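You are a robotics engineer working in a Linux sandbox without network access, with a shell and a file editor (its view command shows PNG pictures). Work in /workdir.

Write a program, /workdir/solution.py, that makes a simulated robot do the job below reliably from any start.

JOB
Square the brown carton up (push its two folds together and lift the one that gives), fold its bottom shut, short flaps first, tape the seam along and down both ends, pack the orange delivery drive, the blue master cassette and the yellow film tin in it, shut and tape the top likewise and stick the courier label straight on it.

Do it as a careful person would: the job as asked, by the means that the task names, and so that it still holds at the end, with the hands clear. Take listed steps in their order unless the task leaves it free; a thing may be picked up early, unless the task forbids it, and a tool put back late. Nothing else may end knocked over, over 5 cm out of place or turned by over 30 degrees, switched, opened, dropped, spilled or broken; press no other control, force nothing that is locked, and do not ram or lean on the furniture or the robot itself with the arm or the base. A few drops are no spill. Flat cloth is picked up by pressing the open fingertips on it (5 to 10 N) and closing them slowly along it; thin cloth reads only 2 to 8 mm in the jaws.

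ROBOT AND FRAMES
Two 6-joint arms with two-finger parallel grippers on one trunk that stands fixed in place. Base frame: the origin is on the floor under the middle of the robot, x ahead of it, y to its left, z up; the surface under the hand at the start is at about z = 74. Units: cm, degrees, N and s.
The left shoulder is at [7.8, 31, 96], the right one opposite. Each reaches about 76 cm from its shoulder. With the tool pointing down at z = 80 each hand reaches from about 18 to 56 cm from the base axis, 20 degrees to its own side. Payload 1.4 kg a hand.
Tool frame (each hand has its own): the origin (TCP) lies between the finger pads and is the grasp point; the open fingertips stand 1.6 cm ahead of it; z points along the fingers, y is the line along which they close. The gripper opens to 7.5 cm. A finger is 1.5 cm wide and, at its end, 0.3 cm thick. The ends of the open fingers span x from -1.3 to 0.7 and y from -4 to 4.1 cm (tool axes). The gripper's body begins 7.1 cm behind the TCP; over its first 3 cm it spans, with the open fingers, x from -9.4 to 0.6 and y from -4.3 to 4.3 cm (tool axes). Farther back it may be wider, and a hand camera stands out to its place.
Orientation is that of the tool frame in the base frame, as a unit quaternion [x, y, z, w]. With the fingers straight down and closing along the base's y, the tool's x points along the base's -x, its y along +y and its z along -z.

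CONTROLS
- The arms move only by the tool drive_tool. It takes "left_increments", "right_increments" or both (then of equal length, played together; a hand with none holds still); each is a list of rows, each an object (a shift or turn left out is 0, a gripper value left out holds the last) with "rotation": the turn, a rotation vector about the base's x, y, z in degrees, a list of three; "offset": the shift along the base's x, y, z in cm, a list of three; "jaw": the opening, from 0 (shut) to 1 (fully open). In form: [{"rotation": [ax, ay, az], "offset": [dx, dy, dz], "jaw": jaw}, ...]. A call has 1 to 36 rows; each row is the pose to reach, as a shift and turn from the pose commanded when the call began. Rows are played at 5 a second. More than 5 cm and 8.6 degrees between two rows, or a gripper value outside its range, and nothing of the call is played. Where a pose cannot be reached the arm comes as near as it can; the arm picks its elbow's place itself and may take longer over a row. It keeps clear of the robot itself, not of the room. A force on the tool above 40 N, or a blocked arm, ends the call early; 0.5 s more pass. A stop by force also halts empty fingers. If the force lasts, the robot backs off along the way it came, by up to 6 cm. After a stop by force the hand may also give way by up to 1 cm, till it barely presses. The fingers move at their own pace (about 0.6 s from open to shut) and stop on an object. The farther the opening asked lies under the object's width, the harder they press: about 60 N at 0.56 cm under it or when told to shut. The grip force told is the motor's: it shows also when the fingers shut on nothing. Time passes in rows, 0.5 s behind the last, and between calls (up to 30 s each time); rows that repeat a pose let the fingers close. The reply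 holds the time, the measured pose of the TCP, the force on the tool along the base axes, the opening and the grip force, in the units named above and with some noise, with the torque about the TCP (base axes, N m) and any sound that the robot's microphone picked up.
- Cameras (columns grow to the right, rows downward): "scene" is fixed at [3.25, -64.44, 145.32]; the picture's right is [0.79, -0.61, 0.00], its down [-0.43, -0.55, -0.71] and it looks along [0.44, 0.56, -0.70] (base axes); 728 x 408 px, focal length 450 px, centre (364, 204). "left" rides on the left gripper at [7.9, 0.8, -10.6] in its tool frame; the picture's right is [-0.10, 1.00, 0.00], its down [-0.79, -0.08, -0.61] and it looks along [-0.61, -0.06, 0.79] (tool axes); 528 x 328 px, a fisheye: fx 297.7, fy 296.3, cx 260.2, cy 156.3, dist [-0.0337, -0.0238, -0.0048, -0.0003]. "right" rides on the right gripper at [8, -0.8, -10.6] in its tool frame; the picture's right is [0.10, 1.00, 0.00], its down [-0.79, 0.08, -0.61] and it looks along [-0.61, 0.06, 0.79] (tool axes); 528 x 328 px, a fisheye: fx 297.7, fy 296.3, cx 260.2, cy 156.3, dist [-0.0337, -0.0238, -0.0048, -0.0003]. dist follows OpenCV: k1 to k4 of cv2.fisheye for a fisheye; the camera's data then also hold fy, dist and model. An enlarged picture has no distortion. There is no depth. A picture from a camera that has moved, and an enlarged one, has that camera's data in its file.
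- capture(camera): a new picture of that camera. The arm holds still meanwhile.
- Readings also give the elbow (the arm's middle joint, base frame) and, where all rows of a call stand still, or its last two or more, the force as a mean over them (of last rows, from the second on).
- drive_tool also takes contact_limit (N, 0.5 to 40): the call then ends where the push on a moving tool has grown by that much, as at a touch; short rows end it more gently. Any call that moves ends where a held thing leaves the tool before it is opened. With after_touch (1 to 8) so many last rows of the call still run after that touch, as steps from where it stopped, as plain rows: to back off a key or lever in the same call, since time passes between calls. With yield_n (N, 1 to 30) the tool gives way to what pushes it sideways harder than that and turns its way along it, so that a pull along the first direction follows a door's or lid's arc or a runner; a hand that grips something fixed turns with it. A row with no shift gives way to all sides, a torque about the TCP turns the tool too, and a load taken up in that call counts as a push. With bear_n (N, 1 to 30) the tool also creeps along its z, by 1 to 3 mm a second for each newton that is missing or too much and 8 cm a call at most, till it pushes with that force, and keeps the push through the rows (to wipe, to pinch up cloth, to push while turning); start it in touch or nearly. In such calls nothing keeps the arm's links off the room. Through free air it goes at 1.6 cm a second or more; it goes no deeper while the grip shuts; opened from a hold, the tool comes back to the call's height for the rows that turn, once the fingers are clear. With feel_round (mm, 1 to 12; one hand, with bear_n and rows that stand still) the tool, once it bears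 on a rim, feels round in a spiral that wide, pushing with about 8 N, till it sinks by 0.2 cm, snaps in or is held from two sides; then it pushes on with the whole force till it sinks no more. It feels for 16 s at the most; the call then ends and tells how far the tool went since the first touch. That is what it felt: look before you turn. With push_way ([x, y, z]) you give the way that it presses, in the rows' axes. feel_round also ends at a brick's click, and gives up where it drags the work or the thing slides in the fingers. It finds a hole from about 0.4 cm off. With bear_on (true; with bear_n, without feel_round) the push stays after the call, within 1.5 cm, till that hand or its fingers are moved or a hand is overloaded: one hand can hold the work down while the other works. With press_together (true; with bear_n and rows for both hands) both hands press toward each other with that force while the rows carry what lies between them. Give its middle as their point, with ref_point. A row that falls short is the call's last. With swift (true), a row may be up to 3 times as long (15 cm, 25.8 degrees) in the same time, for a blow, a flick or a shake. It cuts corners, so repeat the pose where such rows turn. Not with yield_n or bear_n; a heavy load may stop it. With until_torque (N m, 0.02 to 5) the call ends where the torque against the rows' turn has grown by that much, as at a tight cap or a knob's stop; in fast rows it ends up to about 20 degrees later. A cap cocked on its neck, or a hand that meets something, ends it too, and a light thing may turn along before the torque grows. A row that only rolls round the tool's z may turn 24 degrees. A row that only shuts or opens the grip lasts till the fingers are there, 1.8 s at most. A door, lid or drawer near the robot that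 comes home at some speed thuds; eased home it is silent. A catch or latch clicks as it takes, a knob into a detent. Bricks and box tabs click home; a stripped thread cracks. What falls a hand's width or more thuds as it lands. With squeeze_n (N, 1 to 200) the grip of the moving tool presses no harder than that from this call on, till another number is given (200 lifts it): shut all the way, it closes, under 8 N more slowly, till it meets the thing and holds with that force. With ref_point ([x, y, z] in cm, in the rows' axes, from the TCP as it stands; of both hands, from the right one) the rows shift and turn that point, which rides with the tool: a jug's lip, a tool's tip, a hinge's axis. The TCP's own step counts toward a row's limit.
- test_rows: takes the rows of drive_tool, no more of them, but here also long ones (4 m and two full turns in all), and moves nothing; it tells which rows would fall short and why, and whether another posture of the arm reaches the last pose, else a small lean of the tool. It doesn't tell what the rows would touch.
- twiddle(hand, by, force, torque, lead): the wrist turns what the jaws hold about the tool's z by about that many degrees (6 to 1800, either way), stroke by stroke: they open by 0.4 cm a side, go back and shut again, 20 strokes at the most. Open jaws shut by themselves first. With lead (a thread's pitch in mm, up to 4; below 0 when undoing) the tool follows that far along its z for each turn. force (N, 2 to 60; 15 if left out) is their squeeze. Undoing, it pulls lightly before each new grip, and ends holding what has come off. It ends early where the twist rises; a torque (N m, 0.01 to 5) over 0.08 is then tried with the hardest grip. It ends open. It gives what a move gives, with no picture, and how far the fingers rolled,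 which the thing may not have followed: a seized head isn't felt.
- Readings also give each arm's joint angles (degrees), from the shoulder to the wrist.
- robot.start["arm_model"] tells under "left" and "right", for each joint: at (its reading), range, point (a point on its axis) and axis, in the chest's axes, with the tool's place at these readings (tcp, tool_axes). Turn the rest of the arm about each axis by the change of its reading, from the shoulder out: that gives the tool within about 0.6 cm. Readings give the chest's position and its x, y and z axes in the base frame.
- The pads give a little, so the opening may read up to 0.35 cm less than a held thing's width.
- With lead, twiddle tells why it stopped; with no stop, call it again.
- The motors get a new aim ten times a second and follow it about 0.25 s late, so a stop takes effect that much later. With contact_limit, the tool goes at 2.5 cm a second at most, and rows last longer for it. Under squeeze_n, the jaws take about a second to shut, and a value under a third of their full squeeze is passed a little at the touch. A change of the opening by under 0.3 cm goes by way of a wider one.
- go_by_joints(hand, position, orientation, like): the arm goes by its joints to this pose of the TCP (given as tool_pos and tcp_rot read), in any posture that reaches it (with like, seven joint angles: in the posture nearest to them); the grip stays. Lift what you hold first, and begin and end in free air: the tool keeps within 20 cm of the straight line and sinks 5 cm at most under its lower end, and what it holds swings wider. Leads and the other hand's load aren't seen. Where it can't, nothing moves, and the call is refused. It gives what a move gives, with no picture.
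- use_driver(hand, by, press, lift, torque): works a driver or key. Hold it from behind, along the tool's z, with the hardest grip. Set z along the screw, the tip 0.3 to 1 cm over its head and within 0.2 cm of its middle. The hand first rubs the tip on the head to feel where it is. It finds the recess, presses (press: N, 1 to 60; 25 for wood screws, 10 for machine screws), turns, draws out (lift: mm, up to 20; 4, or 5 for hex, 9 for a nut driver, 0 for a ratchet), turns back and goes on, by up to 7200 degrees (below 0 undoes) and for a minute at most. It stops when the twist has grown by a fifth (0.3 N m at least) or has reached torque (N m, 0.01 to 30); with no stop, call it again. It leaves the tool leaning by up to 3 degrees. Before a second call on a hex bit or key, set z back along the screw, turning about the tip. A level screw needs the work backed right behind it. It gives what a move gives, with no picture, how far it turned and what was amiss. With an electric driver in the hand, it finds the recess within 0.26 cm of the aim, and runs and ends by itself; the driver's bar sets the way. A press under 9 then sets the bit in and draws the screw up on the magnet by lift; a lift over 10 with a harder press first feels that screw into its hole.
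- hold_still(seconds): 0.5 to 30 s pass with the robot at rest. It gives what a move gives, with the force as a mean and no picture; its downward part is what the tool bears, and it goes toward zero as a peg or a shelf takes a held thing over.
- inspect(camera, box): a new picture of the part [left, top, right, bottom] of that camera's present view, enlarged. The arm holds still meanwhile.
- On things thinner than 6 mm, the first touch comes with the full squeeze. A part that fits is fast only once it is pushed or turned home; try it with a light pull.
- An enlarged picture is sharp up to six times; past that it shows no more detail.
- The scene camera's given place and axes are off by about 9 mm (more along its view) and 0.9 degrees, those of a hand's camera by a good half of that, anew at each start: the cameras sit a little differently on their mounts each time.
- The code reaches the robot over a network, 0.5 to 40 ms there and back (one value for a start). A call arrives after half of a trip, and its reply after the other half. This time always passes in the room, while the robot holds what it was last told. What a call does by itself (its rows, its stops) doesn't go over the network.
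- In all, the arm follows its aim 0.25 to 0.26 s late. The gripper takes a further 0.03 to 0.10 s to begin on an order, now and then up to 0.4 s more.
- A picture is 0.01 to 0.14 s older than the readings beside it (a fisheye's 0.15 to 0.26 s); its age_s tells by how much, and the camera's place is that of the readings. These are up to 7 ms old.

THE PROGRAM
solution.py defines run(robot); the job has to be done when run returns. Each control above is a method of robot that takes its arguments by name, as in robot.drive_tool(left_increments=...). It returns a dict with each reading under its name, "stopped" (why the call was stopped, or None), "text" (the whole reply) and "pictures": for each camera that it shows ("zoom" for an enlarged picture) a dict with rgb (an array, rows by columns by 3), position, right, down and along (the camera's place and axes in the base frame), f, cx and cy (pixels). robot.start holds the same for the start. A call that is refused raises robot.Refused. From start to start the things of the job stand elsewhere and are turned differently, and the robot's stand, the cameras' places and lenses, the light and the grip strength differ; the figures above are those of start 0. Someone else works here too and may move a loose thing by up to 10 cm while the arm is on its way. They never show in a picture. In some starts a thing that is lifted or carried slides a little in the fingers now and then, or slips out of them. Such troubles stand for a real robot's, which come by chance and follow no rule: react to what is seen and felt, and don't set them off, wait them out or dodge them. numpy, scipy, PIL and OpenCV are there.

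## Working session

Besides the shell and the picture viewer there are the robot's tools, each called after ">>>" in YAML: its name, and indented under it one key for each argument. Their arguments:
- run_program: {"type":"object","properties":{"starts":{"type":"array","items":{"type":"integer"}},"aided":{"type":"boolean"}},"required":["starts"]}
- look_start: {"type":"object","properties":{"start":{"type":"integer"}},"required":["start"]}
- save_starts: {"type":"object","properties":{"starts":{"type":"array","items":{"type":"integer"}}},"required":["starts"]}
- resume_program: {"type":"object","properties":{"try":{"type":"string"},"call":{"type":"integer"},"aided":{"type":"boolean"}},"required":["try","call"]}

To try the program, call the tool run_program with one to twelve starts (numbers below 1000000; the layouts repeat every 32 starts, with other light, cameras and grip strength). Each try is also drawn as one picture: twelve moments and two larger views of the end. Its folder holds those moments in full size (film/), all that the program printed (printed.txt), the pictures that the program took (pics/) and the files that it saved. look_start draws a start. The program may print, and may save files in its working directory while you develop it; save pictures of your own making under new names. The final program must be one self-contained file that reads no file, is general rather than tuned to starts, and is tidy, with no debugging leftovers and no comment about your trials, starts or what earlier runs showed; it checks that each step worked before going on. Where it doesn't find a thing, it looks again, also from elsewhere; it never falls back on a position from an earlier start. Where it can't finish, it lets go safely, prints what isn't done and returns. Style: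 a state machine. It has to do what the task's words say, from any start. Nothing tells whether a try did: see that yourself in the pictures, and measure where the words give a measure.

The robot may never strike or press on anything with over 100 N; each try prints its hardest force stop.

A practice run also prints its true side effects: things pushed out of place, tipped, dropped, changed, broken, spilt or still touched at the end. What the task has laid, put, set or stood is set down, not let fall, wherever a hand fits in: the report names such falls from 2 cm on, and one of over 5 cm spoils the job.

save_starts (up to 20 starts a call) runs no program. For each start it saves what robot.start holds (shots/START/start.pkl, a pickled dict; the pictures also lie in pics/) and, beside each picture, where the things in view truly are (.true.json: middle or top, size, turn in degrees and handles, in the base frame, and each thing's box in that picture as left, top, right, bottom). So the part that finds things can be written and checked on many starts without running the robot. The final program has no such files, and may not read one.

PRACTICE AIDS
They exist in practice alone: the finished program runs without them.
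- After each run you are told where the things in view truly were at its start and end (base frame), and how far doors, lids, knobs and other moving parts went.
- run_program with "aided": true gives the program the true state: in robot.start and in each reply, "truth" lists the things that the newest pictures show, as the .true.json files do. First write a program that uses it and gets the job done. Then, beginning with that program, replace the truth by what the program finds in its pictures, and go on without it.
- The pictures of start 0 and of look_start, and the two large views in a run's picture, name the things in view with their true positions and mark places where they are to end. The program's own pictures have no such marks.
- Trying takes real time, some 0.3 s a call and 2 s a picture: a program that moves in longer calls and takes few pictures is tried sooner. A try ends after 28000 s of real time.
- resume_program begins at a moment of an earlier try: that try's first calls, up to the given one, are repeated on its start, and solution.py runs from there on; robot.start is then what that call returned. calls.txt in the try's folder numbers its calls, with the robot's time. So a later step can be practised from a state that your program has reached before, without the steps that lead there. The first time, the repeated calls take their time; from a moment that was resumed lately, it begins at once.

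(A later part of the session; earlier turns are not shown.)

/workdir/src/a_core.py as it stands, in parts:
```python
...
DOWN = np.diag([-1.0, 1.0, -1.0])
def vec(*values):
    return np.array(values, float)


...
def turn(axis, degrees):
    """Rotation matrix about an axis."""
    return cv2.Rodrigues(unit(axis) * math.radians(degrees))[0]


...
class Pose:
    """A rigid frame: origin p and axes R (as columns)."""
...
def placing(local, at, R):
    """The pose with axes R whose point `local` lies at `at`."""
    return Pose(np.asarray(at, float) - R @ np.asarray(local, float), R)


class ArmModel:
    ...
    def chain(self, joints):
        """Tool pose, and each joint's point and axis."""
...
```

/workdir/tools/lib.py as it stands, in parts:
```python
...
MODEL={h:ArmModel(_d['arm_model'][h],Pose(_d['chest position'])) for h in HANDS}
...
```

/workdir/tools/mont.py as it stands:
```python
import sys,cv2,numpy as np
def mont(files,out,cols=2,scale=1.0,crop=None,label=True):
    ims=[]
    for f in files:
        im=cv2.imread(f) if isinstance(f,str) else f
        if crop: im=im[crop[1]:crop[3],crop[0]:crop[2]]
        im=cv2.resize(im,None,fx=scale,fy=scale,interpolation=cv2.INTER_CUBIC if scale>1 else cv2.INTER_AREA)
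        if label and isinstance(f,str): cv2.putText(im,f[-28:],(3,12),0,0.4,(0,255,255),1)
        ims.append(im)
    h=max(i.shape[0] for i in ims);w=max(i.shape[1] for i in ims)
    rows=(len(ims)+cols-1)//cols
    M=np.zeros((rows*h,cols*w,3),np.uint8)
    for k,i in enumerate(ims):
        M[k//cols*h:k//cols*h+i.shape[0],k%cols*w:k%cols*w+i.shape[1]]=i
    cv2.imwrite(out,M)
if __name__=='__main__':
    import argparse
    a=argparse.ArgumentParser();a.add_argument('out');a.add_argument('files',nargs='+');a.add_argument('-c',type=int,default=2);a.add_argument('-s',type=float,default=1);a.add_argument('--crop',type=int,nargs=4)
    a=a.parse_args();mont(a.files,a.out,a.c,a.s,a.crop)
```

```bash
cd /workdir && cat tools/replica.py; ls runs; ls runs/021_start7 runs/021_start7/film shots/7 shots/7/pics
```

```text
"""My own rough MuJoCo stand-in for the robot, built from measurements. SI inside."""
exec(open('/workdir/tools/lib.py').read())
import mujoco
def S(v): return ' '.join('%.6g'%x for x in np.ravel(v))
def Q(R): return S(Rotation.from_matrix(R).as_quat(scalar_first=True))
def box(c,h,extra=''): return '<geom type="box" pos="%s" size="%s" %s/>'%(S(np.array(c)/100),S(np.array(h)/100),extra)
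def cyl(a,b,r,extra='',t='cylinder'): return '<geom type="%s" fromto="%s" size="%g" %s/>'%(t,S(np.r_[a,b]/100),r/100,extra)
LAY=json.load(open('/workdir/tools/layouts.json'))
class Replica:
    class Refused(Exception): pass
    def __init__(s,start,seed=0,err=1.0,**P):
        rng=s.rng=np.random.default_rng(seed*100+start); U=lambda a,b:(a+b)/2+min(err,1)*rng.uniform(-1,1)*(b-a)/2
        s.P=P=dict(dict(mu=U(0.9,1.4),tor=U(0.002,0.006),fr=U(0.7,1.6),crease=U(0.85,1.2),mass=0.07,mut=U(0.4,0.55)),**P)
        d,T=load_start(start); lay=LAY[str(start)]; s.T0=T
        s.M={h:ArmModel(d['arm_model'][h],Pose(d['chest position'])) for h in HANDS}
        meshes='';body='';act='';eq='';ex=''
        for sg,nm in((1,'p'),(-1,'n')):
            th=lambda z:0.3+(1.6-z)*0.2
            for k,prof in enumerate(([(0.3,1.6),(-1.0,1.6),(-4.6,-3.7),(0.8,-3.7)],[(0.8,-3.7),(-4.6,-3.7),(-10,-6),(-10,-7.1),(1.0,-7.1)])):
                meshes+='<mesh name="f%s%d" vertex="%s"/>'%(nm,k,S(np.array([(x,sg*y,z) for x,z in prof for y in(0,th(z))])/100))
        for h in HANDS:
            M=s.M[h]; p=M.points; bit=2 if h=='left' else 4; cc='contype="%d" conaffinity="%d" rgba=".35 .35 .4 1" '%(bit,7-bit); n=lambda t:cc+'name="%s_%s"'%(h,t)
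            links=['',cyl(p[1],p[2],3.3,n('upper'),'capsule'),cyl(p[2]+6*unit(np.cross(p[3]-p[2],M.axes[2])),p[3],3.0,n('fore'),'capsule'),
                   cyl(p[3]-3*M.axes[3],p[3]+3*M.axes[3],3.2,n('j4'))+cyl(p[4]-0.5*unit(p[4]-p[5]-((p[4]-p[5])@M.axes[5])*M.axes[5]),p[4]+4.5*unit(p[4]-p[5]-((p[4]-p[5])@M.axes[5])*M.axes[5]),2.9,n('j5')),'','']
            for k in range(6):
                kp,kv,fl=(80,5,0.55) if k<3 else (10,0.9,0.05)
                body+='<body gravcomp="1"><inertial pos="%s" mass="%g" diaginertia=".001 .001 .001"/><joint name="%s%d" pos="%s" axis="%s" armature="%g" damping="%g" frictionloss="%g" range="%s"/>%s'%(S((p[k]+p[min(k+1,5)])/200),1 if k<3 else .4,h,k,S(p[k]/100),S(M.axes[k]),.03 if k<3 else .003,kv,fl*P['fr'],S(np.radians([M.low[k]-2-M.at[k],M.high[k]+2-M.at[k]])),links[k])
                act+='<position name="%s%d" joint="%s%d" kp="%g"/>'%(h,k,h,k,kp)
            E=Pose(err*rng.normal(0,0.2,3),from_rotvec(err*rng.normal(0,2.0,3))); s.__dict__['E'+h]=E; W=M.tool@E
            body+='<body name="%s_tool" gravcomp="1" pos="%s" quat="%s"><inertial pos="-.04 0 -.1" mass=".4" diaginertia=".001 .001 .001"/>'%(h,S(W.p/100),Q(W.R))+box((-4.4,0,-8.4),(5,4.3,1.3),n('body'))+cyl((-4.4,0,-9),(-4.4,0,-20),2.9,n('motor'))+cyl((-2,0,-12.5),(8,0,-11.6),.5,n('stalk'),'capsule')+box((8.8,.8 if h=='left' else -.8,-11.6),(1.3,1.3,1.3),n('cam')+' euler="0 -.66 0"')
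            for sg,nm in((1,'p'),(-1,'n')):
                body+='<body gravcomp="1"><inertial pos="0 0 -.04" mass=".08" diaginertia="1e-4 1e-4 1e-4"/><joint name="%sf%s" type="slide" axis="0 %d 0" range="0 .0375" armature="2" damping="150"/>'%(h,nm,sg)+''.join('<geom type="mesh" mesh="f%s%d" %s priority="1" condim="4" friction="%g %g 0.0001"/>'%(nm,k,n('finger'+nm+str(k)),P['mu'],P['tor']) for k in(0,1))+'</body>'
                act+='<position name="%sf%s" joint="%sf%s" kp="20000" forcerange="-60 60"/>'%(h,nm,h,nm)
            eq+='<joint joint1="%sfp" joint2="%sfn"/>'%(h,h)
            body+='</body>'*7
        c=lay['carton']; Rz=turn(Z,c[2]+90); R=Rz@np.array([Y,Z,X]).T
        den='density="%g" rgba=".8 .55 .3 1" friction="%g"'%(P['mass']/(2*33*22.5*.35e-6),P['mut']); s.cre=[]
        def hinge(n,ax,l,rg=''):
            Mf=0.0028*l*P['crease']; s.cre.append((n,Mf)); return '<joint name="%s" axis="%s" stiffness="%g" damping="0.002" armature="2e-5" %s/>'%(n,ax,Mf/math.radians(9),rg)
        def wall(n,l):   # wall along local -x from its hinge, outside is -y
            hz=4.8 if l==20 else 4.45; t=box((-l/2,-.175,0),(l/2,.175,hz),den+' name="%s wall"'%n)
            for e,sg in(('top',1),('bottom',-1)):
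                f='%s %s flap'%(n,e); t+='<body name="%s" pos="%s">'%(f,S(vec(-l/2,-.175,sg*hz)/100))+hinge(f,'%d 0 0'%-sg,l)+box((0,0,sg*3.32),(l/2-P.get('slot',.25),.175,3.32),den.replace('.55 .3','.62 .35' if sg>0 else '.45 .3')+' name="%s"'%f)+'</body>'
            return t
        body+='<body name="carton" pos="%s" quat="%s"><freejoint name="carton"/>'%(S(vec(c[0],c[1],74.36)/100+R@X*.1),Q(R))+wall('front',20)
        body+='<body>'+hinge('left wall','0 0 -1',18,'range=".035 3.1"')+'<body pos="-.13 0 0" euler="0 0 3.14159265">'+wall('left',13)+'</body><body pos="-.13 0 0">'+hinge('back wall','0 0 1',9)+'<body pos="-.2 0 0" euler="0 0 3.14159265">'+wall('back',20)+'</body></body></body>'
        body+='<body pos="-.2 0 0">'+hinge('right wall','0 0 -1',9)+wall('right',13)+'</body></body>'
        eq+='<joint joint1="left wall" joint2="right wall" solimp=".999 .9999 .001"/><joint joint1="left wall" joint2="back wall" solimp=".999 .9999 .001"/>'
        s.items=[n for n in T if n.split()[0] in('orange','blue') or 'tin' in n.split()]
        for n in s.items:
            t=T[n]; hh=np.array(t['size'])/2; e='name="%s" mass=".08" rgba=".2 .4 1 1" friction=".5"'%n
            body+='<body name="%s" pos="%s" quat="%s"><freejoint/>'%(n,S(np.array(t['centre'])/100),Q(turn(Z,t['yaw'])))+(cyl((0,0,-hh[2]),(0,0,hh[2]),hh[0],e) if 'tin' in n else box((0,0,0),hh,e))+'</body>'
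        g=lay['gun']; e=lambda n,m:'name="gun_%s" mass="%g" rgba="1 .2 .2 1" friction=".5"'%(n,m)
        body+='<body name="red tape gun" pos="%s" quat="%s"><freejoint/>'%(S(vec(g[0],g[1],76.9)/100),Q(turn(Z,g[2])))+box((-9.35,-1.7,0),(6,1,1.6),e('handle',.08))+cyl((3.4,.85,-2.4),(3.4,.85,2.5),5.4,e('roll',.2))+cyl((14.1,-5,-2.5),(14.1,-5,2.5),1.25,e('roller',.02).replace('friction=".5"','friction=".1" priority="2"'))+box((3.5,-1.2,-2.8),(7.5,2.6,.1),e('plate',.05))+box((12,-3.8,-2.8),(2,1.3,.1),e('nose',.01))+box((-5,-1.2,-2.8),(1,2.6,.1),e('heel',.01))+box((12.7,-2.6,0),(.2,.1,2.5),e('blade',.005))+'</body>'
        f=lay['feeder'];l=lay['leaflet'];tx,ty=lay['table']
        world=box((tx+45,ty+80,72),(45,80,2),'name="table" rgba=".7 .7 .7 1" friction="%g"'%P['mut'])+box((1,0,82),(13,40,2.5),'name="stand" contype="0" conaffinity="7" rgba=".2 .2 .2 1"')
        world+=box((f[0],f[1],77.7),(6,5.9,3.75),'name="feeder" rgba=".2 .2 .2 1" euler="0 0 %g"'%math.radians(f[2]))
        L=Pose((l[0],l[1],87.2),turn(Z,l[2]+90)); world+=box(L@vec(0,0,0),(.2,21,16.2),'name="leaflet" rgba="1 1 .9 1" quat="%s"'%Q(L.R@turn(Y,35)))
        xml='<mujoco><compiler angle="radian"/><option timestep="0.002" integrator="implicitfast" cone="elliptic" impratio="10"><flag multiccd="enable"/></option><default><geom solref=".004 1" solimp=".98 .999 .0005"/><equality solref=".004 1"/></default><asset>%s</asset><worldbody>%s</worldbody><equality>%s</equality><actuator>%s</actuator></mujoco>'%(meshes,world+body,eq,act)
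        s.m=m=mujoco.MjModel.from_xml_string(xml); s.d=mujoco.MjData(m)
        s.ci=np.array([m.joint(n).qposadr[0] for n,_ in s.cre])
        for w in('left','back','right'): s.d.joint(w+' wall').qpos=0.035; m.qpos_spring[m.joint(w+' wall').qposadr[0]]=0.035
        s.qi={h:[m.joint(h+str(k)).qposadr[0] for k in range(6)] for h in HANDS}; s.ai={h:[m.actuator(h+str(k)).id for k in range(6)] for h in HANDS}
        s.cmd={h:s.M[h].tool for h in HANDS}; s.q={h:s.M[h].at.copy() for h in HANDS}; s.jaw={h:1. for h in HANDS}; s.jc=dict(s.jaw)
        for h in HANDS:
            for n in'pn': s.d.joint(h+'f'+n).qpos=.0375
        s.hits={}; s.frames=[]; s.n=0; s.names=[m.geom(i).name for i in range(m.ngeom)]
        s._run(0.1,s.q); s.start=dict(s._reply(),arm_model=d['arm_model'],pictures=d['pictures'])
    def put(s,B,th,flaps={}):
        d=vec(-math.cos(math.radians(th)),math.sin(math.radians(th)),0); s.d.joint('carton').qpos[:]=np.r_[B@(10*X-6.5*d)/100,Rotation.from_matrix(B.R).as_quat(scalar_first=True)]
        for n,a in [(w+' wall',th) for w in('left','back','right')]+list(flaps.items()):
            s.d.joint(n).qpos=math.radians(a); s.m.qpos_spring[s.m.joint(n).qposadr[0]]=math.radians(a)
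        s._run(0.3,{}); s.hits={}
    def _run(s,dt,q1):
        n=max(1,int(round(dt/0.02))); q0=dict(s.q); m,d=s.m,s.d
        for i in range(n):
            for h in HANDS:
                d.ctrl[s.ai[h]]=np.radians(q0[h]+(q1.get(h,q0[h])-q0[h])*(i+1)/n-s.M[h].at)
                s.jc[h]+=np.clip(s.jaw[h]-(0.1 if s.jaw[h]==0 else 0)-s.jc[h],-.033,.033); d.ctrl[s.ai[h][5]+1:s.ai[h][5]+3]=s.jc[h]*.0375
            for _ in range(5):
                mujoco.mj_step(m,d,2); th=d.qpos[s.ci]; y=math.radians(9); k=9/50
                m.qpos_spring[s.ci]=np.clip(m.qpos_spring[s.ci],(th-y)/(1+k),(th+y)/(1+k))
        s.q.update(q1); f=np.zeros(6)
        for i,(a,b) in enumerate(d.contact.geom[:d.ncon]):
            a,b=sorted((s.names[a],s.names[b])); arm=[x for x in(a,b) if x.startswith(('left_','right_'))]; ab=a+'|'+b
            if any('finger' not in x for x in arm) or len(arm)==2 or any(k in ab for k in('leaflet','feeder','stand')) or ('table' not in ab and 'handle' not in ab and ('gun' in ab or a in s.items or b in s.items)):
                mujoco.mj_contactForce(m,d,i,f); key=ab.replace('fingerp','finger').replace('fingern','finger')
                if f[0]>0.05: s.hits[key]=max(s.hits.get(key,0),f[0])
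    def _joints(s,h): return np.degrees(s.d.qpos[s.qi[h]])+s.M[h].at
    def _force(s,h):
        q=s._joints(h); P,pts,ax=s.M[h].chain(q); J=np.vstack([np.cross(ax,P.p-pts).T/100,ax.T])
        return np.linalg.solve(J@J.T+1e-5*np.eye(6),J@s.d.qfrc_constraint[[s.m.joint(h+str(k)).dofadr[0] for k in range(6)]])
    def _reply(s,stopped=None,text=''):
        d=s.d; r={'stopped':stopped,'t':d.time,'pictures':{},'chest position':[0,0,96],'chest axes':np.eye(3).tolist()}
        for h in HANDS:
            q=s._joints(h); P=s.M[h].chain(q)[0]; F=s._force(h)
            r.update({h+'_tool_pos':P.p.tolist(),h+'_tcp_rot':Rotation.from_matrix(P.R).as_quat().tolist(),h+'_force':F[:3].tolist(),h+'_wrist_torque':F[3:].tolist(),h+'_width':200*d.joint(h+'fp').qpos[0],h+'_joint angles':np.insert(q,2,0).tolist()})
        T=[]
        for n,_ in s.cre:
            a=math.degrees(d.joint(n).qpos[0]); T.append(dict(name=n,centre=d.geom(n).xpos*100,pivot=d.joint(n).xanchor*100,now=180-a if n=='back wall' else a))
        R=d.geom('front wall').xmat.reshape(3,3); T.append(dict(name='carton',centre=d.geom('front wall').xpos*100,yaw=heading(-R[:,0])))
        for n in s.items+['red tape gun']:
            R=d.body(n).xmat.reshape(3,3); T.append(dict(name=n,centre=d.body(n).xpos*100,yaw=heading(R[:,0]),tilt=math.degrees(math.acos(min(1,R[2,2]))),R=R.copy(),handles=[d.body(n).xpos*100+R@vec(-9.35,-1.7,0)]))
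        T.append(s.T0['courier label']); r['truth']=T
        if s.hits: text+='\nHIT '+', '.join('%s %.1f'%kv for kv in s.hits.items()); s.hits={}
        r['text']='t: '+text; return r
    def drive_tool(s,left_increments=None,right_increments=None,contact_limit=None,squeeze_n=None,**k):
        rows={h:r for h,r in zip(HANDS,(left_increments,right_increments)) if r}; c0=dict(s.cmd); n=len(next(iter(rows.values()))); text=''
        P={h:[c0[h]]+[Pose(c0[h].p+r['offset'],from_rotvec(r['rotation'])@c0[h].R) for r in rows[h]] for h in rows}
        for h in rows:
            if squeeze_n: s.m.actuator_forcerange[s.ai[h][5]+1:s.ai[h][5]+3,0]=-min(60,squeeze_n)
            for a,b in zip(P[h],P[h][1:]):
                if a.gap(b)[0]>5 or a.gap(b)[1]>8.6 or n>36: raise s.Refused('row too long %s'%(a.gap(b),))
        for i in range(n):
            q={}
            for h in rows:
                q[h],miss=s.M[h].solve(P[h][i+1],s.q[h],2.0); s.cmd[h]=P[h][i+1]; s.jaw[h]=rows[h][i].get('jaw',s.jaw[h])
                if miss>3 and h not in text: text+='\n%s hand out of reach row %d %s'%(h,i,q[h].round())
                if body_gap(s.M[h],q[h])<0 and 'BODY' not in text: text+='\nBODY %s row %d'%(h,i)
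            s._run(max(0.2,max(np.abs(q[h]-s.q[h]).max() for h in q)/90),q)
            for h in rows:
                if np.linalg.norm(s._force(h)[:3])>40:
                    for g in HANDS: s.q[g]=s._joints(g); s.cmd[g]=s.M[g].chain(s.q[g])[0]
                    s._run(0.5,{}); return s._reply('force stop '+h,text)
        s._run(0.5,{}); return s._reply(None,text)
    def hold_still(s,seconds): s._run(seconds,{}); return s._reply()
    def view(s,at,az=-130,el=30,w=360,h=280,span=30):
        at=np.array(at,float); b=turn(Z,az)@turn(Y,-el)@X; r=unit(np.cross(Z,b)); up=np.cross(b,r); eye=at+120*b
        xs,ys=np.meshgrid(np.linspace(-1,1,w),np.linspace(1,-1,h)*h/w); v=(-b+(xs[...,None]*r+ys[...,None]*up)*span/120).reshape(-1,3); v/=np.linalg.norm(v,axis=1)[:,None]
        gid=np.zeros(len(v),np.int32); dist=np.zeros(len(v)); nrm=np.zeros(len(v)*3)
        for i,nm in enumerate(s.names): s.m.geom_group[i]=1 if nm.endswith(('upper','fore','stand')) else 0
        mujoco.mj_multiRay(s.m,s.d,eye/100,v.ravel(),np.array([1,0,0,0,0,0],np.uint8),1,-1,gid,dist,nrm,len(v),10.)
        sh=0.45+0.55*np.abs(nrm.reshape(-1,3)@unit(b+0.6*Z+.4*r)); im=(s.m.geom_rgba[gid,:3]*sh[:,None]*255*(gid>=0)[:,None]).reshape(h,w,3).astype(np.uint8)
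        g=gid.reshape(h,w); im[1:,1:][(g[1:,1:]!=g[:-1,1:])|(g[1:,1:]!=g[1:,:-1])]//=2
        s.frames.append(im[:,:,::-1].copy())
002_start7
003_start7
004_start7
005_start7
006_start7
007_start7
008_start7
009_start7
010_start7
011_start7
012_start7
013_start7
014_start7
015_start7
016_start7
017_start7
018_start7
019_start7
020_start7
021_start7
runs/021_start7:
calls.txt
film
film.png
log.txt
my
pics
printed.txt
rec.pkl
solution.py

runs/021_start7/film:
00_37s.png
01_44s.png
02_44s.png
03_49s.png
04_54s.png
05_61s.png
06_61s.png
07_66s.png
08_72s.png
09_79s.png
10_79s.png
11_81s.png

shots/7:
pics
start.pkl

shots/7/pics:
000_left.json
000_left.png
000_left.true.json
000_right.json
000_right.png
000_right.true.json
000_scene.json
000_scene.png
000_scene.true.json
```

View /workdir/start0/pics/000_scene.png

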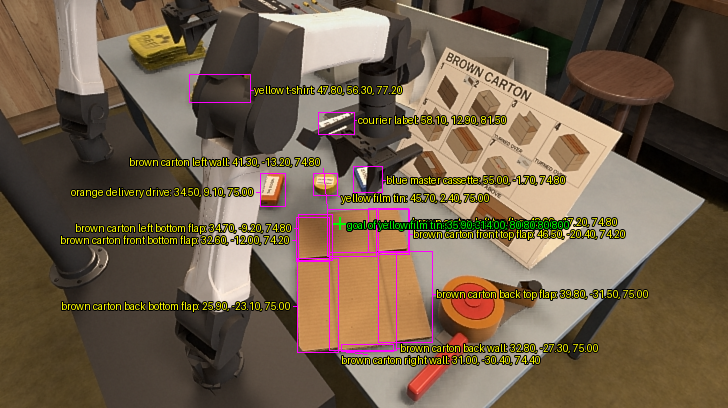

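```bash
cd /workdir && ls runs/002_start7/my runs/013_start7/my tmp pics | head -120; cat runs/013_start7/log.txt; cat runs/013_start7/printed.txt
```

```text
pics:

runs/013_start7/my:
004_right.png
006_scene.png
009_scene.png
013_scene.png
018_scene.png
021_scene.png
022_right.png

tmp:
a.png
an.py
b.png
g.py
k.py
lay.py
#2 t5 at R 44.2,-37.7,76.2 r1 F-2,0,3 w4.5|  
    F [1.2 0.1 2.8] [-0.01, 0.1, -0.07] exp [ 48.73 -35.73  77.17] {'centre': [48.7, -35.6, 76.9], 'yaw': 4.0, 'tilt': 0, 'handles': [[39.5, -38.0, 76.9]]}
{'name': 'red tape gun', 'centre': [48.7, -35.6, 76.9], 'size': [30.7, 12.5, 5.8], 'yaw': 4.0, 'tilt': 0, 'foot_top_z': [74.0, 79.8], 'handles': [[39.5, -38.0, 76.9]]} ['carton', 'orange delivery drive', 'inside', 'blue master cassette', 'yellow film tin', 'courier label', 'front bottom flap', 'back bottom flap', 'left bottom flap', 'back wall', 'left wall', 'right bottom flap', 'right wall', 'front top flap', 'left top flap', 'back top flap', 'red tape gun', 'right top flap']
#3 t6 shut R 44.1,-37.8,76.1 r0 F-1,0,2 w2.2|  
    F [-0.8  0.1  1.1] [-0.06, -0.09, -0.05] exp [ 48.69 -35.74  77.08] {'centre': [48.6, -35.3, 76.9], 'yaw': 4.0, 'tilt': 0, 'handles': [[39.4, -37.7, 76.9]]}
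#5 t8 up R 41.6,-37.3,83.5 r7 F0,0,-6 w2.2|  
    F [ 2.4 -0.5 -6.5] [-0.17, 0.22, 0.01] exp [ 46.3  -35.3   83.94] {'centre': [46.1, -34.8, 83.6], 'yaw': 4.0, 'tilt': 7, 'handles': [[37.0, -37.2, 84.7]]}
#7 t14 over R 45.0,-16.4,78.0 r4 F0,0,-4 w2.2|  
    F [-0.3 -1.1 -4. ] [0.11, 0.12, 0.06] exp [ 47.1  -15.7   92.83] {'centre': [47.1, -16.7, 92.4], 'yaw': -33.0, 'tilt': 85, 'handles': [[44.0, -15.9, 101.4]]}
#10 t18 z77.5 R 45.9,-16.1,76.7 r3 F-1,-1,0 w2.2|  
    F [-0.6  0.3  0.1] [-0.06, 0.2, 0.01] exp [ 47.63 -15.6   91.58] {'centre': [47.6, -16.5, 91.2], 'yaw': -26.0, 'tilt': 85, 'handles': [[44.3, -15.8, 100.1]]}
#11 t19 z76.3 R 46.5,-15.3,76.7 r1 F-1,-2,3 w2.2|  
    F [-3.2  0.2  2.5] [-0.2, 0.2, -0.01] exp [ 47.88 -15.22  91.57] {'centre': [47.8, -16.1, 91.3], 'yaw': -14.0, 'tilt': 87, 'handles': [[44.4, -15.6, 100.1]]}
#12 t20 z75.5 R 47.0,-14.6,76.7 r1 F-1,-2,4 w2.2|  
    F [-1.5 -0.6  3.3] [-0.17, 0.18, 0.0] exp [ 48.16 -14.89  91.6 ] {'centre': [48.2, -15.8, 91.3], 'yaw': -7.0, 'tilt': 88, 'handles': [[44.6, -15.6, 100.1]]}
#14 t21 x44.0 R 45.3,-14.3,76.8 r3 F0,-1,3 w2.2|  
    F [ 3.9 -0.2  1.3] [0.09, -0.07, -0.02] exp [ 45.94 -14.65  91.78] {'centre': [46.0, -15.6, 91.3], 'yaw': -3.0, 'tilt': 89, 'handles': [[42.1, -15.5, 100.0]]}
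#15 t22 x40.0 R 41.4,-14.3,76.8 r3 F0,-1,3 w2.2|  
    F [ 4.5 -0.4  2.5] [0.01, -0.04, -0.06] exp [ 42.01 -14.72  91.77] {'centre': [42.0, -15.5, 91.3], 'yaw': -2.0, 'tilt': 89, 'handles': [[38.1, -15.5, 100.0]]}
#16 t24 x36.0 R 37.5,-14.2,76.8 r3 F0,-1,4 w2.2|  
    F [ 3.1 -0.7  3.6] [-0.11, 0.01, -0.08] exp [ 38.04 -14.7   91.79] {'centre': [38.1, -15.5, 91.3], 'yaw': -2.0, 'tilt': 89, 'handles': [[34.0, -15.5, 99.9]]}
#17 t25 x32.0 R 33.7,-13.9,76.8 r3 F0,0,2 w2.2|  
    F [ 2.4 -1.3  4.7] [-0.05, -0.06, -0.01] exp [ 34.14 -14.45  91.77] {'centre': [34.3, -15.4, 91.3], 'yaw': -1.0, 'tilt': 90, 'handles': [[30.2, -15.4, 99.9]]}
#19 t27 z78.0 R 30.3,-15.6,76.7 r3 F0,2,-5 w2.2|  
    F [ 0.4  0.3 -4.4] [0.08, 0.11, 0.02] exp [ 32.3  -15.27  91.57] {'centre': [32.3, -16.2, 91.1], 'yaw': -23.0, 'tilt': 86, 'handles': [[29.1, -15.7, 100.1]]}
#20 t29 z82.0 R 30.3,-16.3,80.3 r4 F0,1,-5 w2.2|  
    F [-0.2  0.3 -4.9] [0.09, 0.11, -0.02] exp [ 32.37 -15.65  95.07] {'centre': [32.3, -16.6, 94.6], 'yaw': -32.0, 'tilt': 85, 'handles': [[29.3, -15.8, 103.6]]}
[('red tape gun', {'name': 'red tape gun', 'centre': [32.3, -16.6, 94.6], 'size': [30.7, 12.5, 5.8], 'yaw': -32.0, 'tilt': 85, 'foot_top_z': [78.3, 110.9], 'handles': [[29.2, -15.8, 103.6]]})]ls: cannot access 'runs/002_start7/my': No such file or directory
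```

```bash
cd /workdir && ls runs/002_start7/ runs/002_start7/pics runs/003_start7/my runs/004_start7/my; cat runs/002_start7/calls.txt | cut -c1-150; cat runs/003_start7/calls.txt | cut -c1-120; cat shots/7/pics/000_scene.true.json | python3 -c "
import json,sys
d=json.load(sys.stdin)
for t in d['things']:
    if any(k in t['name'] for k in ('inside','label','gun','front bottom','left wall')) or t['name']=='brown carton': print(t)
print([k for k in d])"
```

```text
runs/002_start7/:
calls.txt
film
film.png
pics
printed.txt
solution.py

runs/002_start7/pics:
000_left.json
000_left.png
000_right.json
000_right.png
000_scene.json
000_scene.png
001_zoom.json
001_zoom.png
002_zoom.json
002_zoom.png
003_zoom.json
003_zoom.png
004_zoom.json
004_zoom.png
005_zoom.json
005_zoom.png
006_zoom.json
006_zoom.png
007_zoom.json
007_zoom.png
008_zoom.json
008_zoom.png
009_zoom.json
009_zoom.png
010_zoom.json
010_zoom.png
011_zoom.json
011_zoom.png

runs/004_start7/my:
002_right.png
003_right.png
005_right.png
007_right.png
010_scene.png
012_scene.png
014_scene.png
016_scene.png
018_scene.png
1 0.0 s inspect
2 0.1 s inspect
3 0.1 s inspect
4 0.2 s inspect
5 0.2 s inspect
6 0.3 s inspect
7 0.3 s inspect
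8 0.4 s inspect
9 0.4 s inspect
10 0.5 s inspect
11 0.5 s inspect
1 2.6 s drive_tool
2 7.7 s drive_tool
3 7.8 s capture
4 7.8 s inspect
5 7.8 s test_rows
6 18.4 s hold_still
{'name': 'brown carton', 'centre': [38.5, -2.8, 74.2], 'size': [20.0, 9.6, 0.4], 'yaw': -79.0, 'tilt': 0, 'foot_top_z': [74.0, 74.3]}
{'name': 'brown carton inside', 'top': [34.4, -3.6, 80.8], 'size': [18.8, 11.8], 'yaw': -79.0}
{'name': 'courier label', 'centre': [59.3, 22.2, 81.5], 'size': [5.6, 10.0, 0.0], 'yaw': -86.0, 'tilt': 0, 'foot_top_z': [81.4, 81.6], 'box': [293, 71, 351, 98]}
{'name': 'brown carton front bottom flap', 'centre': [30.5, -4.3, 74.2], 'handles': [[27.5, -1.6, 74.2]], 'moves': 'turns', 'axis': [-0.19, 0.98, 0.0], 'pivot': [33.8, -3.7, 74.2], 'now': 0.0, 'shut_open': [90.0, 0.0], 'box': [170, 218, 241, 299]}
{'name': 'brown carton left wall', 'centre': [37.8, 0.7, 74.8], 'moves': 'turns', 'axis': [-0.98, -0.19, 0.0], 'pivot': [39.1, -5.7, 74.8], 'now': 2.0, 'shut_open': [90.0, 0.0], 'box': [209, 180, 294, 244]}
['time_s', 'things']ls: cannot access 'runs/003_start7/my': No such file or directory
```

```bash
cd /workdir && python3 tools/mont.py tmp/a.png runs/002_start7/pics/0{01,02,03,04,05,06,07,08,09,10,11}_zoom.png -c 4 -s 0.5; python3 tools/mont.py tmp/b.png runs/013_start7/my/{006,013,018,021}_scene.png -c 2
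```

```text
(no output)
```

View /workdir/tmp/a.png

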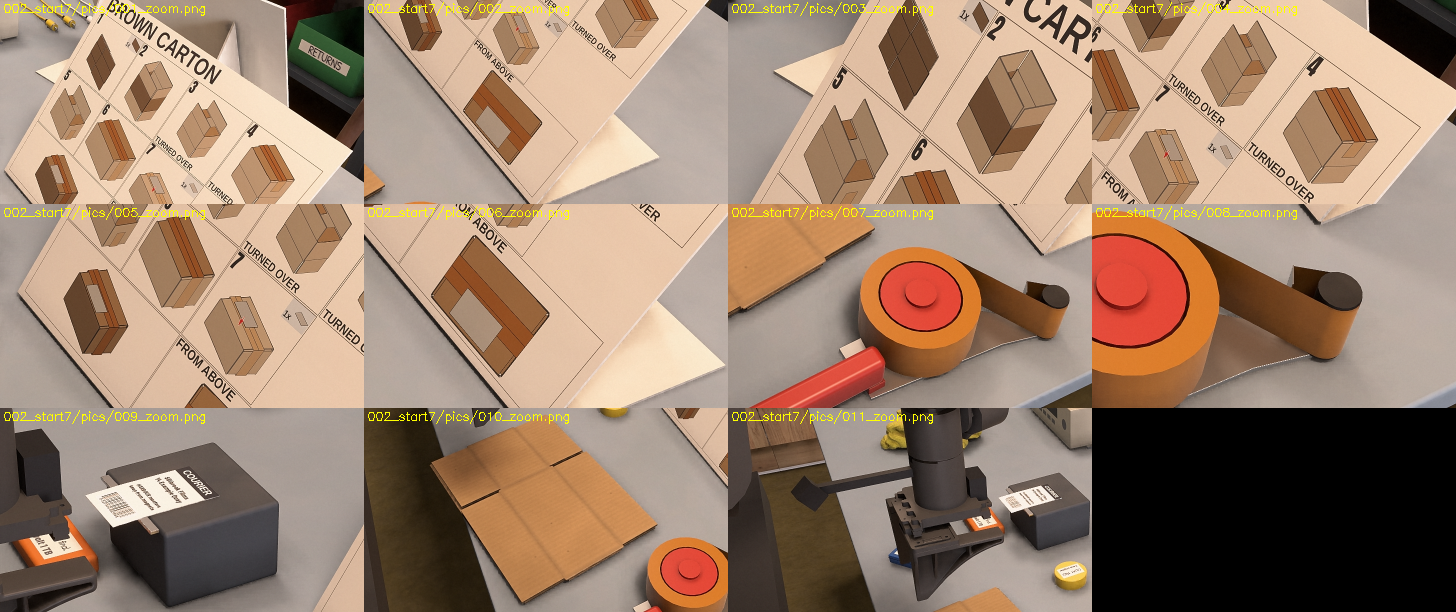

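View /workdir/tmp/b.png

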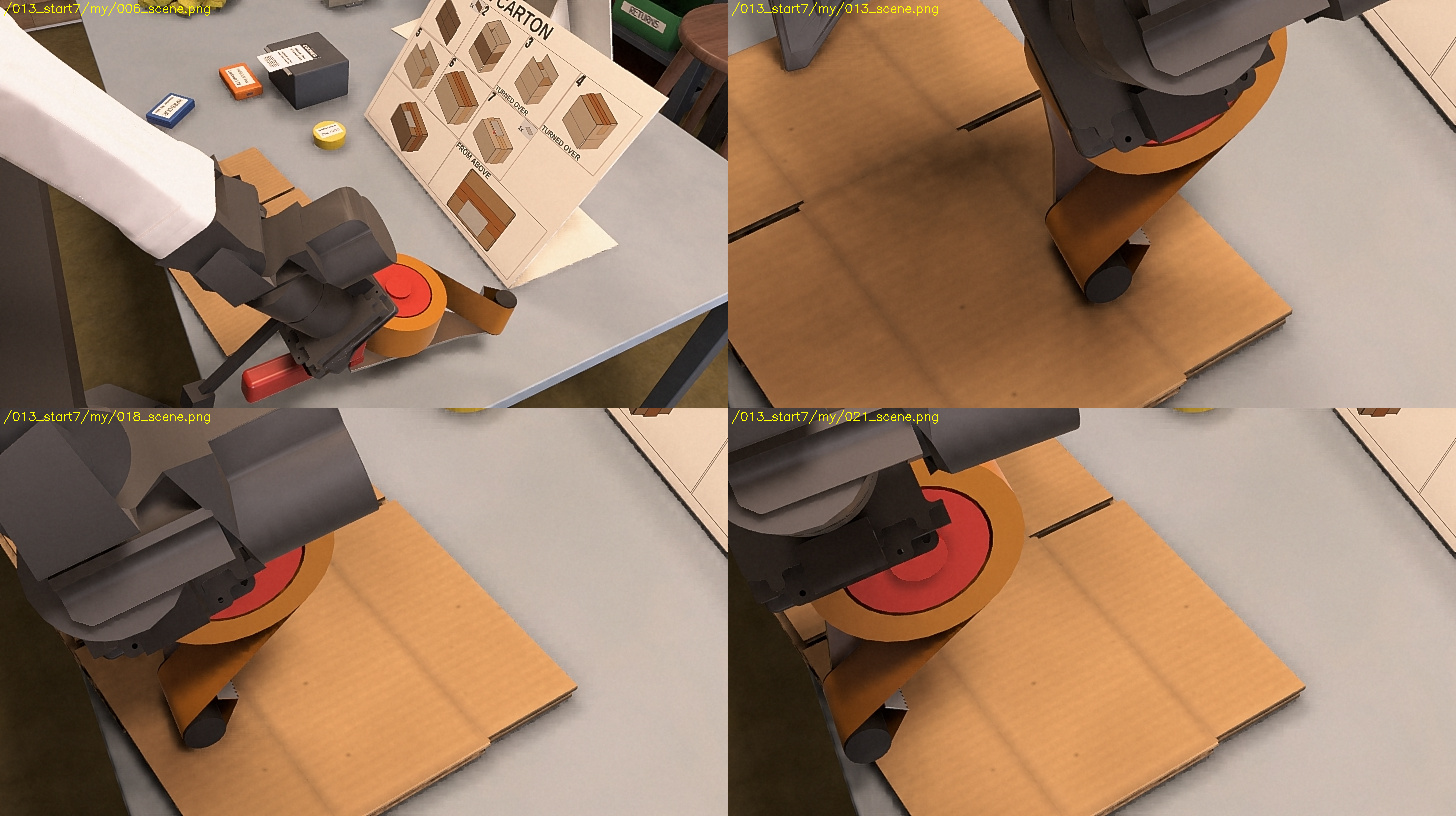

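```bash
cd /workdir && cat > tmp/an.py <<'EOF'
exec(open('/workdir/tools/lib.py').read())
M=MODEL['right']
print(M.at,M.low,M.high); print(M.points); print(M.axes); print(M.tool.p)
P,pts,ax=M.chain(np.array([0,0,90,0,90,0.])); print(P.p,P.R); print(pts); print(ax)
EOF
python3 tmp/an.py; cat tools/layouts.json | head -c 2500
```

```text
[16.62 23.27 82.12 74.35 89.55 16.54] [-148.  -88.    2.  -88.    2. -118.] [173. 118. 175.  82. 178. 118.]
[[  5.99 -30.01  91.9 ]
 [  7.91 -29.44  95.99]
 [ 17.9  -26.45 120.24]
 [ 42.06 -19.24 119.52]
 [ 45.88 -18.11 112.14]
 [ 42.1  -19.2  108.6 ]]
[[ 0.    0.    1.  ]
 [-0.29  0.96  0.  ]
 [-0.29  0.96  0.  ]
 [-0.29  0.96  0.  ]
 [-0.96 -0.29 -0.  ]
 [ 0.    0.01 -1.  ]]
[ 37.73 -19.09  95.49]
[ 56.51 -30.01 123.99] [[-0.  0.  1.]
 [ 0.  1. -0.]
 [-1.  0. -0.]]
[[  5.99 -30.01  91.9 ]
 [  7.99 -30.01  95.99]
 [  7.99 -30.01 122.39]
 [ 32.49 -30.01 128.38]
 [ 39.89 -30.02 132.33]
 [ 43.41 -30.01 128.38]]
[[ 0.  0.  1.]
 [ 0.  1.  0.]
 [ 0.  1.  0.]
 [ 0.  1. -0.]
 [-0.  0. -1.]
 [ 1. -0. -0.]]
{"0": {"carton": [39.50010266294887, -16.163159914622227, -121.0], "feeder": [61.37540230041636, 12.497831166763014, -97.0], "table": [21, -54], "leaflet": [70.7, -20, -90], "gun": [41.6, -41.85, 3]}, "1": {"carton": [37.992354272097984, -11.944794428244233, -103.0], "feeder": [61.37540230041636, 11.197831166763013, -97.0], "table": [22, -54], "leaflet": [70.7, -20, -90], "gun": [45.6, -39.85, 3]}, "2": {"carton": [39.368693836893556, -20.98814875769838, -83.0], "feeder": [60.73936970537729, 8.829669684742598, -79.0], "table": [21, -66], "leaflet": [71.7, -25, -90], "gun": [42.6, -57.85, 3]}, "3": {"carton": [37.67699196054675, -13.760980454275854, -84.0], "feeder": [62.00197589671079, 20.398342255478905, -76.0], "table": [27, -59], "leaflet":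 [76.7, -24, -90], "gun": [47.6, -44.85, 3]}, "4": {"carton": [45.98976901109126, -0.9070228102746737, -86.0], "feeder": [71.59798972916302, 21.615168339118252, -88.0], "table": [34, -48], "leaflet": [84.7, -16, -90], "gun": [55.6, -38.85, 3]}, "5": {"carton": [52.094244045969205, -6.419811016220364, -93.0], "feeder": [64.8676128742199, 22.497308815549587, -57.0], "table": [28, -50], "leaflet": [77.7, -19, -90], "gun": [48.1, -37, 1]}, "6": {"carton": [47.08401773198533, -2.8339458804598356, -85.0], "feeder": [65.36602035278725, 25.353375215596046, -116.0], "table": [28, -43], "leaflet": [76.7, -8, -90], "gun": [50.1, -31.9, 6]}, "7": {"carton": [38.52283417048019, -2.7986022194185116, -79.0], "feeder": [62.591961365857415, 22.430196363355613, -86.0], "table": [26, -46], "leaflet": [76.7, -11, -90], "gun": [48.7, -35.6, 4]}, "8": {"carton": [50.76612038450025, -12.14107073965495, -113.0], "feeder": [79.53766601639305, 13.710587275985397, -113.0], "table": [38, -55], "leaflet": [87.7, -22, -90], "gun": [58.6, -42.85, 3]}, "9": {"carton": [49.197441473480204, -4.346577886150504, -92.0], "feeder": [64.53549718315607, 19.38598957640176, -53.0], "table": [30, -52], "leaflet": [78.7, -19, -90], "gun": [48.6, -39.85, 3]}, "10": {"carton": [42.54670900730082, -16.06351539803219, -70.0], "feeder": [59.397989729163015, 7.4848316608817465, -92.0], "table": [27, -55], "leaflet": [74.7, -26, -90], "gun": [45.9, -45, 0]}, "11": {"carton": [41.55688847041409, -15.387039989430587, -105.0], "feeder": [65.32794666229262, 15.121199111965579, -50.0], "table": [29, -54], "leaflet": [78.7, -20, -90], "gun": [50.6, -41.85, 3]}}
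```

```bash
cd /workdir && cat >> tools/lib.py <<'EOF'

def ik(h,p,R):
    """vectorised closed form; p (...,3), R (...,3,3) -> joints (...,6), room (deg), W, J4 point"""
    M=MODEL[h]; W=p+R@vec(-4.39,0,-16.62); b=M.points[0]; d=W-b
    q1=np.arctan2(d[...,1],d[...,0]); f=np.stack([np.cos(q1),np.sin(q1),0*q1],-1); l=np.stack([-np.sin(q1),np.cos(q1),0*q1],-1)
    z=R[...,2]; dot=lambda a,b:(a*b).sum(-1)
    q5=np.arcsin(np.clip(-dot(z,l),-1,1)); pit=np.arctan2(-z[...,2],dot(z,f)); e=f*np.cos(pit)[...,None]-Z*np.sin(pit)[...,None]
    x0=-f*np.sin(pit)[...,None]-Z*np.cos(pit)[...,None]; q6=np.arctan2(dot(np.cross(x0,R[...,0]),z),dot(x0,R[...,0]))
    J4=W-7.4*e; r=dot(J4-b,f)-2.0; hh=J4[...,2]-95.99; a,c=26.4,math.hypot(24.5,6); D=np.hypot(r,hh)
    cs=(D*D-a*a-c*c)/(2*a*c); bend=np.arccos(np.clip(cs,-1,1)); q2=np.arctan2(r,hh)-np.arctan2(c*np.sin(bend),a+c*np.cos(bend)); q3=bend+math.atan2(6,24.5)
    q=np.degrees(np.stack([q1,q2,q3,pit-q2-q3+math.pi/2,q5+math.pi/2,q6],-1))
    rooms=np.minimum(q-M.low,M.high-q); rooms[...,2]=np.minimum(rooms[...,2],(a+c-0.5-D)*5)
    return q,rooms,W,J4
def room(h,P):
    q,rooms,W,J4=ik(h,P.p,P.R); b=MODEL[h].points[0]; g=[]
    for p,r in ((P@vec(8.7,0,-11.6),4.1),(J4,7.3),(W,7.3),(P@vec(-4.4,0,-8),6.7)):
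        g.append(np.hypot(max(p[0]-14.2,0),max(p[2]-84.5,0))-r); g.append(np.linalg.norm(np.r_[(p-b)[:2],max(0,p[2]-96)])-5-r)
    v=list(rooms)+[5*min(g)]; k=int(np.argmin(v)); return v[k],'123456B'[k]
EOF
cat > tmp/an.py <<'EOF'
exec(open('/workdir/tools/lib.py').read())
M=MODEL['right']
for _ in range(3):
    q=np.random.uniform([-40,0,60,-60,30,-100],[40,50,120,60,150,100]); P=M.chain(q)[0]; print(q,ik('right',P.p,P.R)[0])
ROLLER=vec(14.1,-5,0)
way=[(-11.6,-4.5,[0,8,15]),(-10,1.25,[0,10,20,30]),(0,1.25,[10,20,30]),(10,1.25,[25,35]),(11.6,0,[45]),(11.6,-5,[45]),(11.6,-6,[25])]
for rev in (0,1):
  for beta in (-20,0,20,32,42):
    hold=Pose((-6 if beta>0 else -9,-1.7,0),turn(Y,-beta)@turn(Z,180*rev)@DOWN); out=[]
    for hd in range(-180,180,10):
        d=turn(Z,hd)@X; cs=np.array([(x,y,0) for x in range(38,54,2) for y in range(-36,12,3)],float); tot=np.full(len(cs),99.); why=np.zeros(len(cs),int)
        for top in (84.3,90.5):
            for i,(s,z,As) in enumerate(way):
                best=np.full(len(cs),-99.); bw=np.zeros(len(cs),int)
                for a in As:
                    ca,sa=math.cos(math.radians(a)),math.sin(math.radians(a)); gx=-Z*ca-d*sa; gy=-d*ca+Z*sa
                    P=placing(ROLLER,s*d+(top+z)*Z,np.array([gx,gy,np.cross(gx,gy)]).T)@hold
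                    rm=ik('right',cs+P.p,P.R)[1]; r=rm.min(-1); bw=np.where(r>best,rm.argmin(-1)+1+10*i,bw); best=np.maximum(best,r)
                why=np.where(best<tot,bw,why); tot=np.minimum(tot,best)
        k=tot.argmax(); k2=np.where(cs[:,0]>=48,tot,-999).argmax()
        if tot[k]>-3: out.append('%d:(%d,%d)%.0f/%d [(%d,%d)%.0f]'%(hd,cs[k,0],cs[k,1],tot[k],why[k],cs[k2,0],cs[k2,1],tot[k2]))
    print('rev',rev,'beta',beta,' '.join(out))
EOF
python3 tmp/an.py
```

```text
[ -1.28  13.66  66.84 -51.22  62.89  44.72] [ -1.26  13.66  66.88 -51.24  62.9   44.71]
[ 22.92  35.27 113.47  -5.56 108.52 -12.8 ] [ 22.92  35.28 113.49  -5.58 108.52 -12.8 ]
[ 26.74  33.03 119.52 -42.17 103.87  -0.02] [ 26.75  33.05 119.53 -42.2  103.87  -0.02]
rev 0 beta -20 
rev 0 beta 0 
rev 0 beta 20 -180:(44,-15)8/53 [(48,-9)4] -170:(40,-9)8/53 [(48,0)-13] -160:(38,-3)6/4 [(48,3)-41] 150:(46,-36)8/53 [(48,-36)6] 160:(46,-30)7/4 [(48,-30)5] 170:(48,-21)6/53 [(48,-21)6]
rev 0 beta 32 -180:(46,-15)6/3 [(48,-6)3] -170:(42,-9)7/53 [(48,-3)-18] -160:(38,-3)7/4 [(48,-6)-39] 140:(50,-36)-2/53 [(50,-36)-2] 150:(44,-36)7/53 [(48,-36)5] 160:(46,-30)8/53 [(48,-30)6] 170:(46,-24)5/4 [(48,-21)4]
rev 0 beta 42 -180:(40,-15)6/52 [(48,-6)-2] -170:(40,-9)6/53 [(48,-9)-19] -160:(38,-3)5/4 [(48,-9)-37] 140:(52,-36)-2/46 [(52,-36)-2] 150:(44,-36)7/53 [(48,-36)5] 160:(44,-30)9/53 [(50,-27)4] 170:(44,-24)8/4 [(48,-21)5]
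rev 1 beta -20 100:(52,0)-0/4 [(52,0)-0] 110:(52,6)5/4 [(52,6)5] 120:(52,9)9/4 [(52,9)9] 130:(52,9)12/4 [(52,9)12] 140:(52,9)7/64 [(52,9)7] 150:(52,9)2/64 [(52,9)2]
rev 1 beta 0 -180:(46,9)17/54 [(48,6)15] -170:(44,9)11/53 [(48,3)7] -160:(42,9)6/5 [(48,3)-5] -150:(38,9)-1/5 [(48,-36)-99] 30:(40,-36)4/45 [(48,-36)-24] 40:(44,-36)11/45 [(48,-36)-5] 50:(46,-36)18/45 [(48,-36)15] 60:(50,-36)26/45 [(50,-36)26] 70:(52,-36)33/3 [(52,-36)33] 80:(52,-33)35/54 [(52,-33)35] 90:(52,-24)36/64 [(52,-24)36] 100:(52,-15)38/64 [(52,-15)38] 110:(50,-6)39/4 [(50,-6)39] 120:(50,0)40/64 [(50,0)40] 130:(50,6)41/54 [(50,6)41] 140:(52,9)38/54 [(52,9)38] 150:(52,9)30/54 [(52,9)30] 160:(52,9)24/54 [(52,9)24] 170:(50,9)20/54 [(50,9)20]
rev 1 beta 20 -180:(40,9)22/53 [(48,-3)5] -170:(38,9)13/53 [(48,0)-17] -160:(38,0)4/53 [(48,0)-41] 60:(42,-36)15/45 [(48,-36)0] 70:(48,-36)23/45 [(48,-36)23] 80:(52,-36)31/45 [(52,-36)31] 90:(52,-36)38/45 [(52,-36)38] 100:(52,-33)43/45 [(52,-33)43] 110:(52,-24)42/45 [(52,-24)42] 120:(52,-18)45/63 [(52,-18)45] 130:(52,-9)49/45 [(52,-9)49] 140:(50,0)52/45 [(50,0)52] 150:(44,6)52/45 [(48,3)44] 160:(40,9)48/63 [(48,3)32] 170:(40,9)34/53 [(48,0)19]
rev 1 beta 32 -180:(38,6)22/3 [(48,-9)-5] -170:(38,3)11/53 [(48,-9)-22] -160:(38,-3)2/4 [(48,-9)-39] 70:(42,-36)8/43 [(48,-36)-7] 80:(46,-36)25/45 [(48,-36)22] 90:(52,-36)33/45 [(52,-36)33] 100:(52,-36)40/45 [(52,-36)40] 110:(52,-33)44/45 [(52,-33)44] 120:(52,-24)44/45 [(52,-24)44] 130:(50,-18)45/45 [(50,-18)45] 140:(48,-9)45/45 [(48,-9)45] 150:(44,-3)46/45 [(48,-6)35] 160:(38,6)45/45 [(48,-6)23] 170:(38,6)34/3 [(48,-9)10]
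rev 1 beta 42 -180:(38,-3)20/53 [(48,-12)-11] -170:(38,-6)12/53 [(48,-12)-24] -160:(38,-3)-3/4 [(48,-12)-36] 80:(44,-36)-0/44 [(48,-36)-8] 90:(48,-36)24/43 [(48,-36)24] 100:(52,-36)37/45 [(52,-36)37] 110:(48,-36)39/45 [(48,-36)39] 120:(48,-30)40/45 [(48,-30)40] 130:(48,-21)40/45 [(48,-21)40] 140:(46,-15)40/45 [(48,-15)33] 150:(42,-9)39/45 [(48,-15)24] 160:(38,-3)40/45 [(48,-15)13] 170:(38,-3)31/53 [(48,-12)1]
```

```bash
cd /workdir && cat runs/021_start7/log.txt; cat runs/020_start7/log.txt; python3 tools/mont.py tmp/a.png runs/021_start7/my/*.png runs/020_start7/my/*.png -c 3 -s 0.7
```

```text
#49 top70 L[5.1,-1.8,-6.1] F0,1,6| R[-4.7,-0.5,-6.1] F1,-1,4| box 40.3,-9.1,85.4 y9 r-0 p180 th87 bot 82/81/-1/-1 top 0/0/3/0
#50 rest L[9.2,-1.7,-10.4] F1,-1,-1| R[-9.4,-0.6,-10.5] F1,0,-1| box 40.7,-9.1,85.4 y9 r-0 p-180 th84 bot 48/40/-2/-1
#52 top90 L[5.6,-2.4,-2.4] F0,-2,3| R[-5.1,-0.5,-3.8] F0,0,6| box 40.0,-8.9,85.4 y9 r-0 p-180 th87 bot 126/109/-1/-1 top 0/0/5/0
#53 rest L[7.0,-1.6,-9.8] F1,0,-1| R[-7.7,-0.1,-9.8] F0,0,0| box 40.6,-8.8,85.4 y9 r-0 p-180 th87 bot 83/56/-1/-1 top 0/0/0/1
#55 top110 L[7.7,-2.9,-0.4] F0,-3,5| R[-6.2,-1.6,-0.9] F-1,2,5| box 40.1,-9.0,85.4 y8 r-0 p-180 th85 bot 157/143/-1/-1 top 0/0/3/0
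#56 rest L[5.6,-2.2,-8.2] F1,-1,-1| R[-5.9,-0.3,-8.3] F0,0,-1| box 40.8,-8.7,85.4 y6 r-0 p-180 th87 bot 103/102/-1/-1
#58 top130 L[7.7,-2.3,-0.1] F0,-3,5| R[-6.7,-0.5,-0.3] F0,3,4| box 40.4,-9.1,85.4 y4 r-0 p-180 th84 bot 157/153/-1/-1 top 0/0/1/0
#61 rest L[4.8,-1.6,-6.3] F0,0,-2| R[-4.3,-0.1,-6.4] F0,0,-2| box 40.7,-8.9,85.4 y5 r0 p180 th84 bot 152/153/-1/-1 top 0/0/1/0
#35 k0.3 L[9.6,-1.0,-8.3] F1,0,-2| R[-10.3,2.5,-8.1] F0,-2,0| box 48.5,-8.6,83.8 y9 r-11 p96 th82 bot 4/4/0/0
#36 k0.6 L[9.7,-0.9,-8.3] F0,1,-3| R[-10.3,2.4,-8.1] F1,-2,0| box 48.1,-8.6,85.8 y8 r-7 p112 th82 bot 5/5/0/0
#37 k0.8 L[9.8,-1.0,-8.4] F0,1,-2| R[-10.2,2.1,-8.0] F1,-2,0| box 46.6,-8.4,87.0 y8 r-2 p133 th82 bot 5/5/0/0
#38 k1.0 L[9.8,-1.1,-8.6] F0,1,-2| R[-10.3,1.8,-7.8] F1,-3,0| box 40.5,-9.4,86.8 y7 r-4 p-178 th81 bot 5/4/0/0
#39 down L[9.7,-1.0,-8.4] F0,4,1| R[-10.1,1.7,-8.0] F1,-4,1| box 40.8,-9.1,85.5 y8 r-1 p-180 th80 bot 5/7/0/0
#41 a20 L[9.1,-1.1,-8.3] F-2,6,4| R[-9.4,1.8,-7.9] F1,-6,3| box 40.8,-9.0,85.4 y8 r0 p180 th80 bot 15/16/0/0
#42 a40 L[8.3,-1.2,-8.0] F-2,7,6| R[-8.6,2.0,-7.6] F0,-6,5| box 40.8,-9.0,85.4 y8 r0 p180 th80 bot 28/31/-2/-2
#43 a60 L[7.7,-1.4,-7.6] F-2,7,9| R[-8.1,2.2,-7.4] F0,-6,9| box 40.8,-9.0,85.4 y8 r0 p-180 th80 bot 40/40/-4/-4 top 0/0/0/1
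#44 a80 L[7.4,-1.4,-7.2] F-2,6,11| R[-7.7,2.3,-7.1] F-2,-6,12| box 41.0,-9.1,85.4 y8 r0 p-180 th81 bot 48/50/-6/-6 top 0/0/0/2
#45 a92 L[7.2,-1.4,-7.0] F-2,5,13| R[-7.5,2.3,-6.8] F-3,-5,13| box 41.2,-9.1,85.4 y8 r0 p180 th82 bot 53/55/-6/-7 top 0/0/0/3
#47 off L[16.0,-0.6,-9.3] F0,-1,-2| R[-15.0,-0.0,-10.2] F0,0,-1| box 40.6,-9.1,85.4 y9 r0 p180 th80 bot 24/28/-1/-2 top 0/0/1/3?
```

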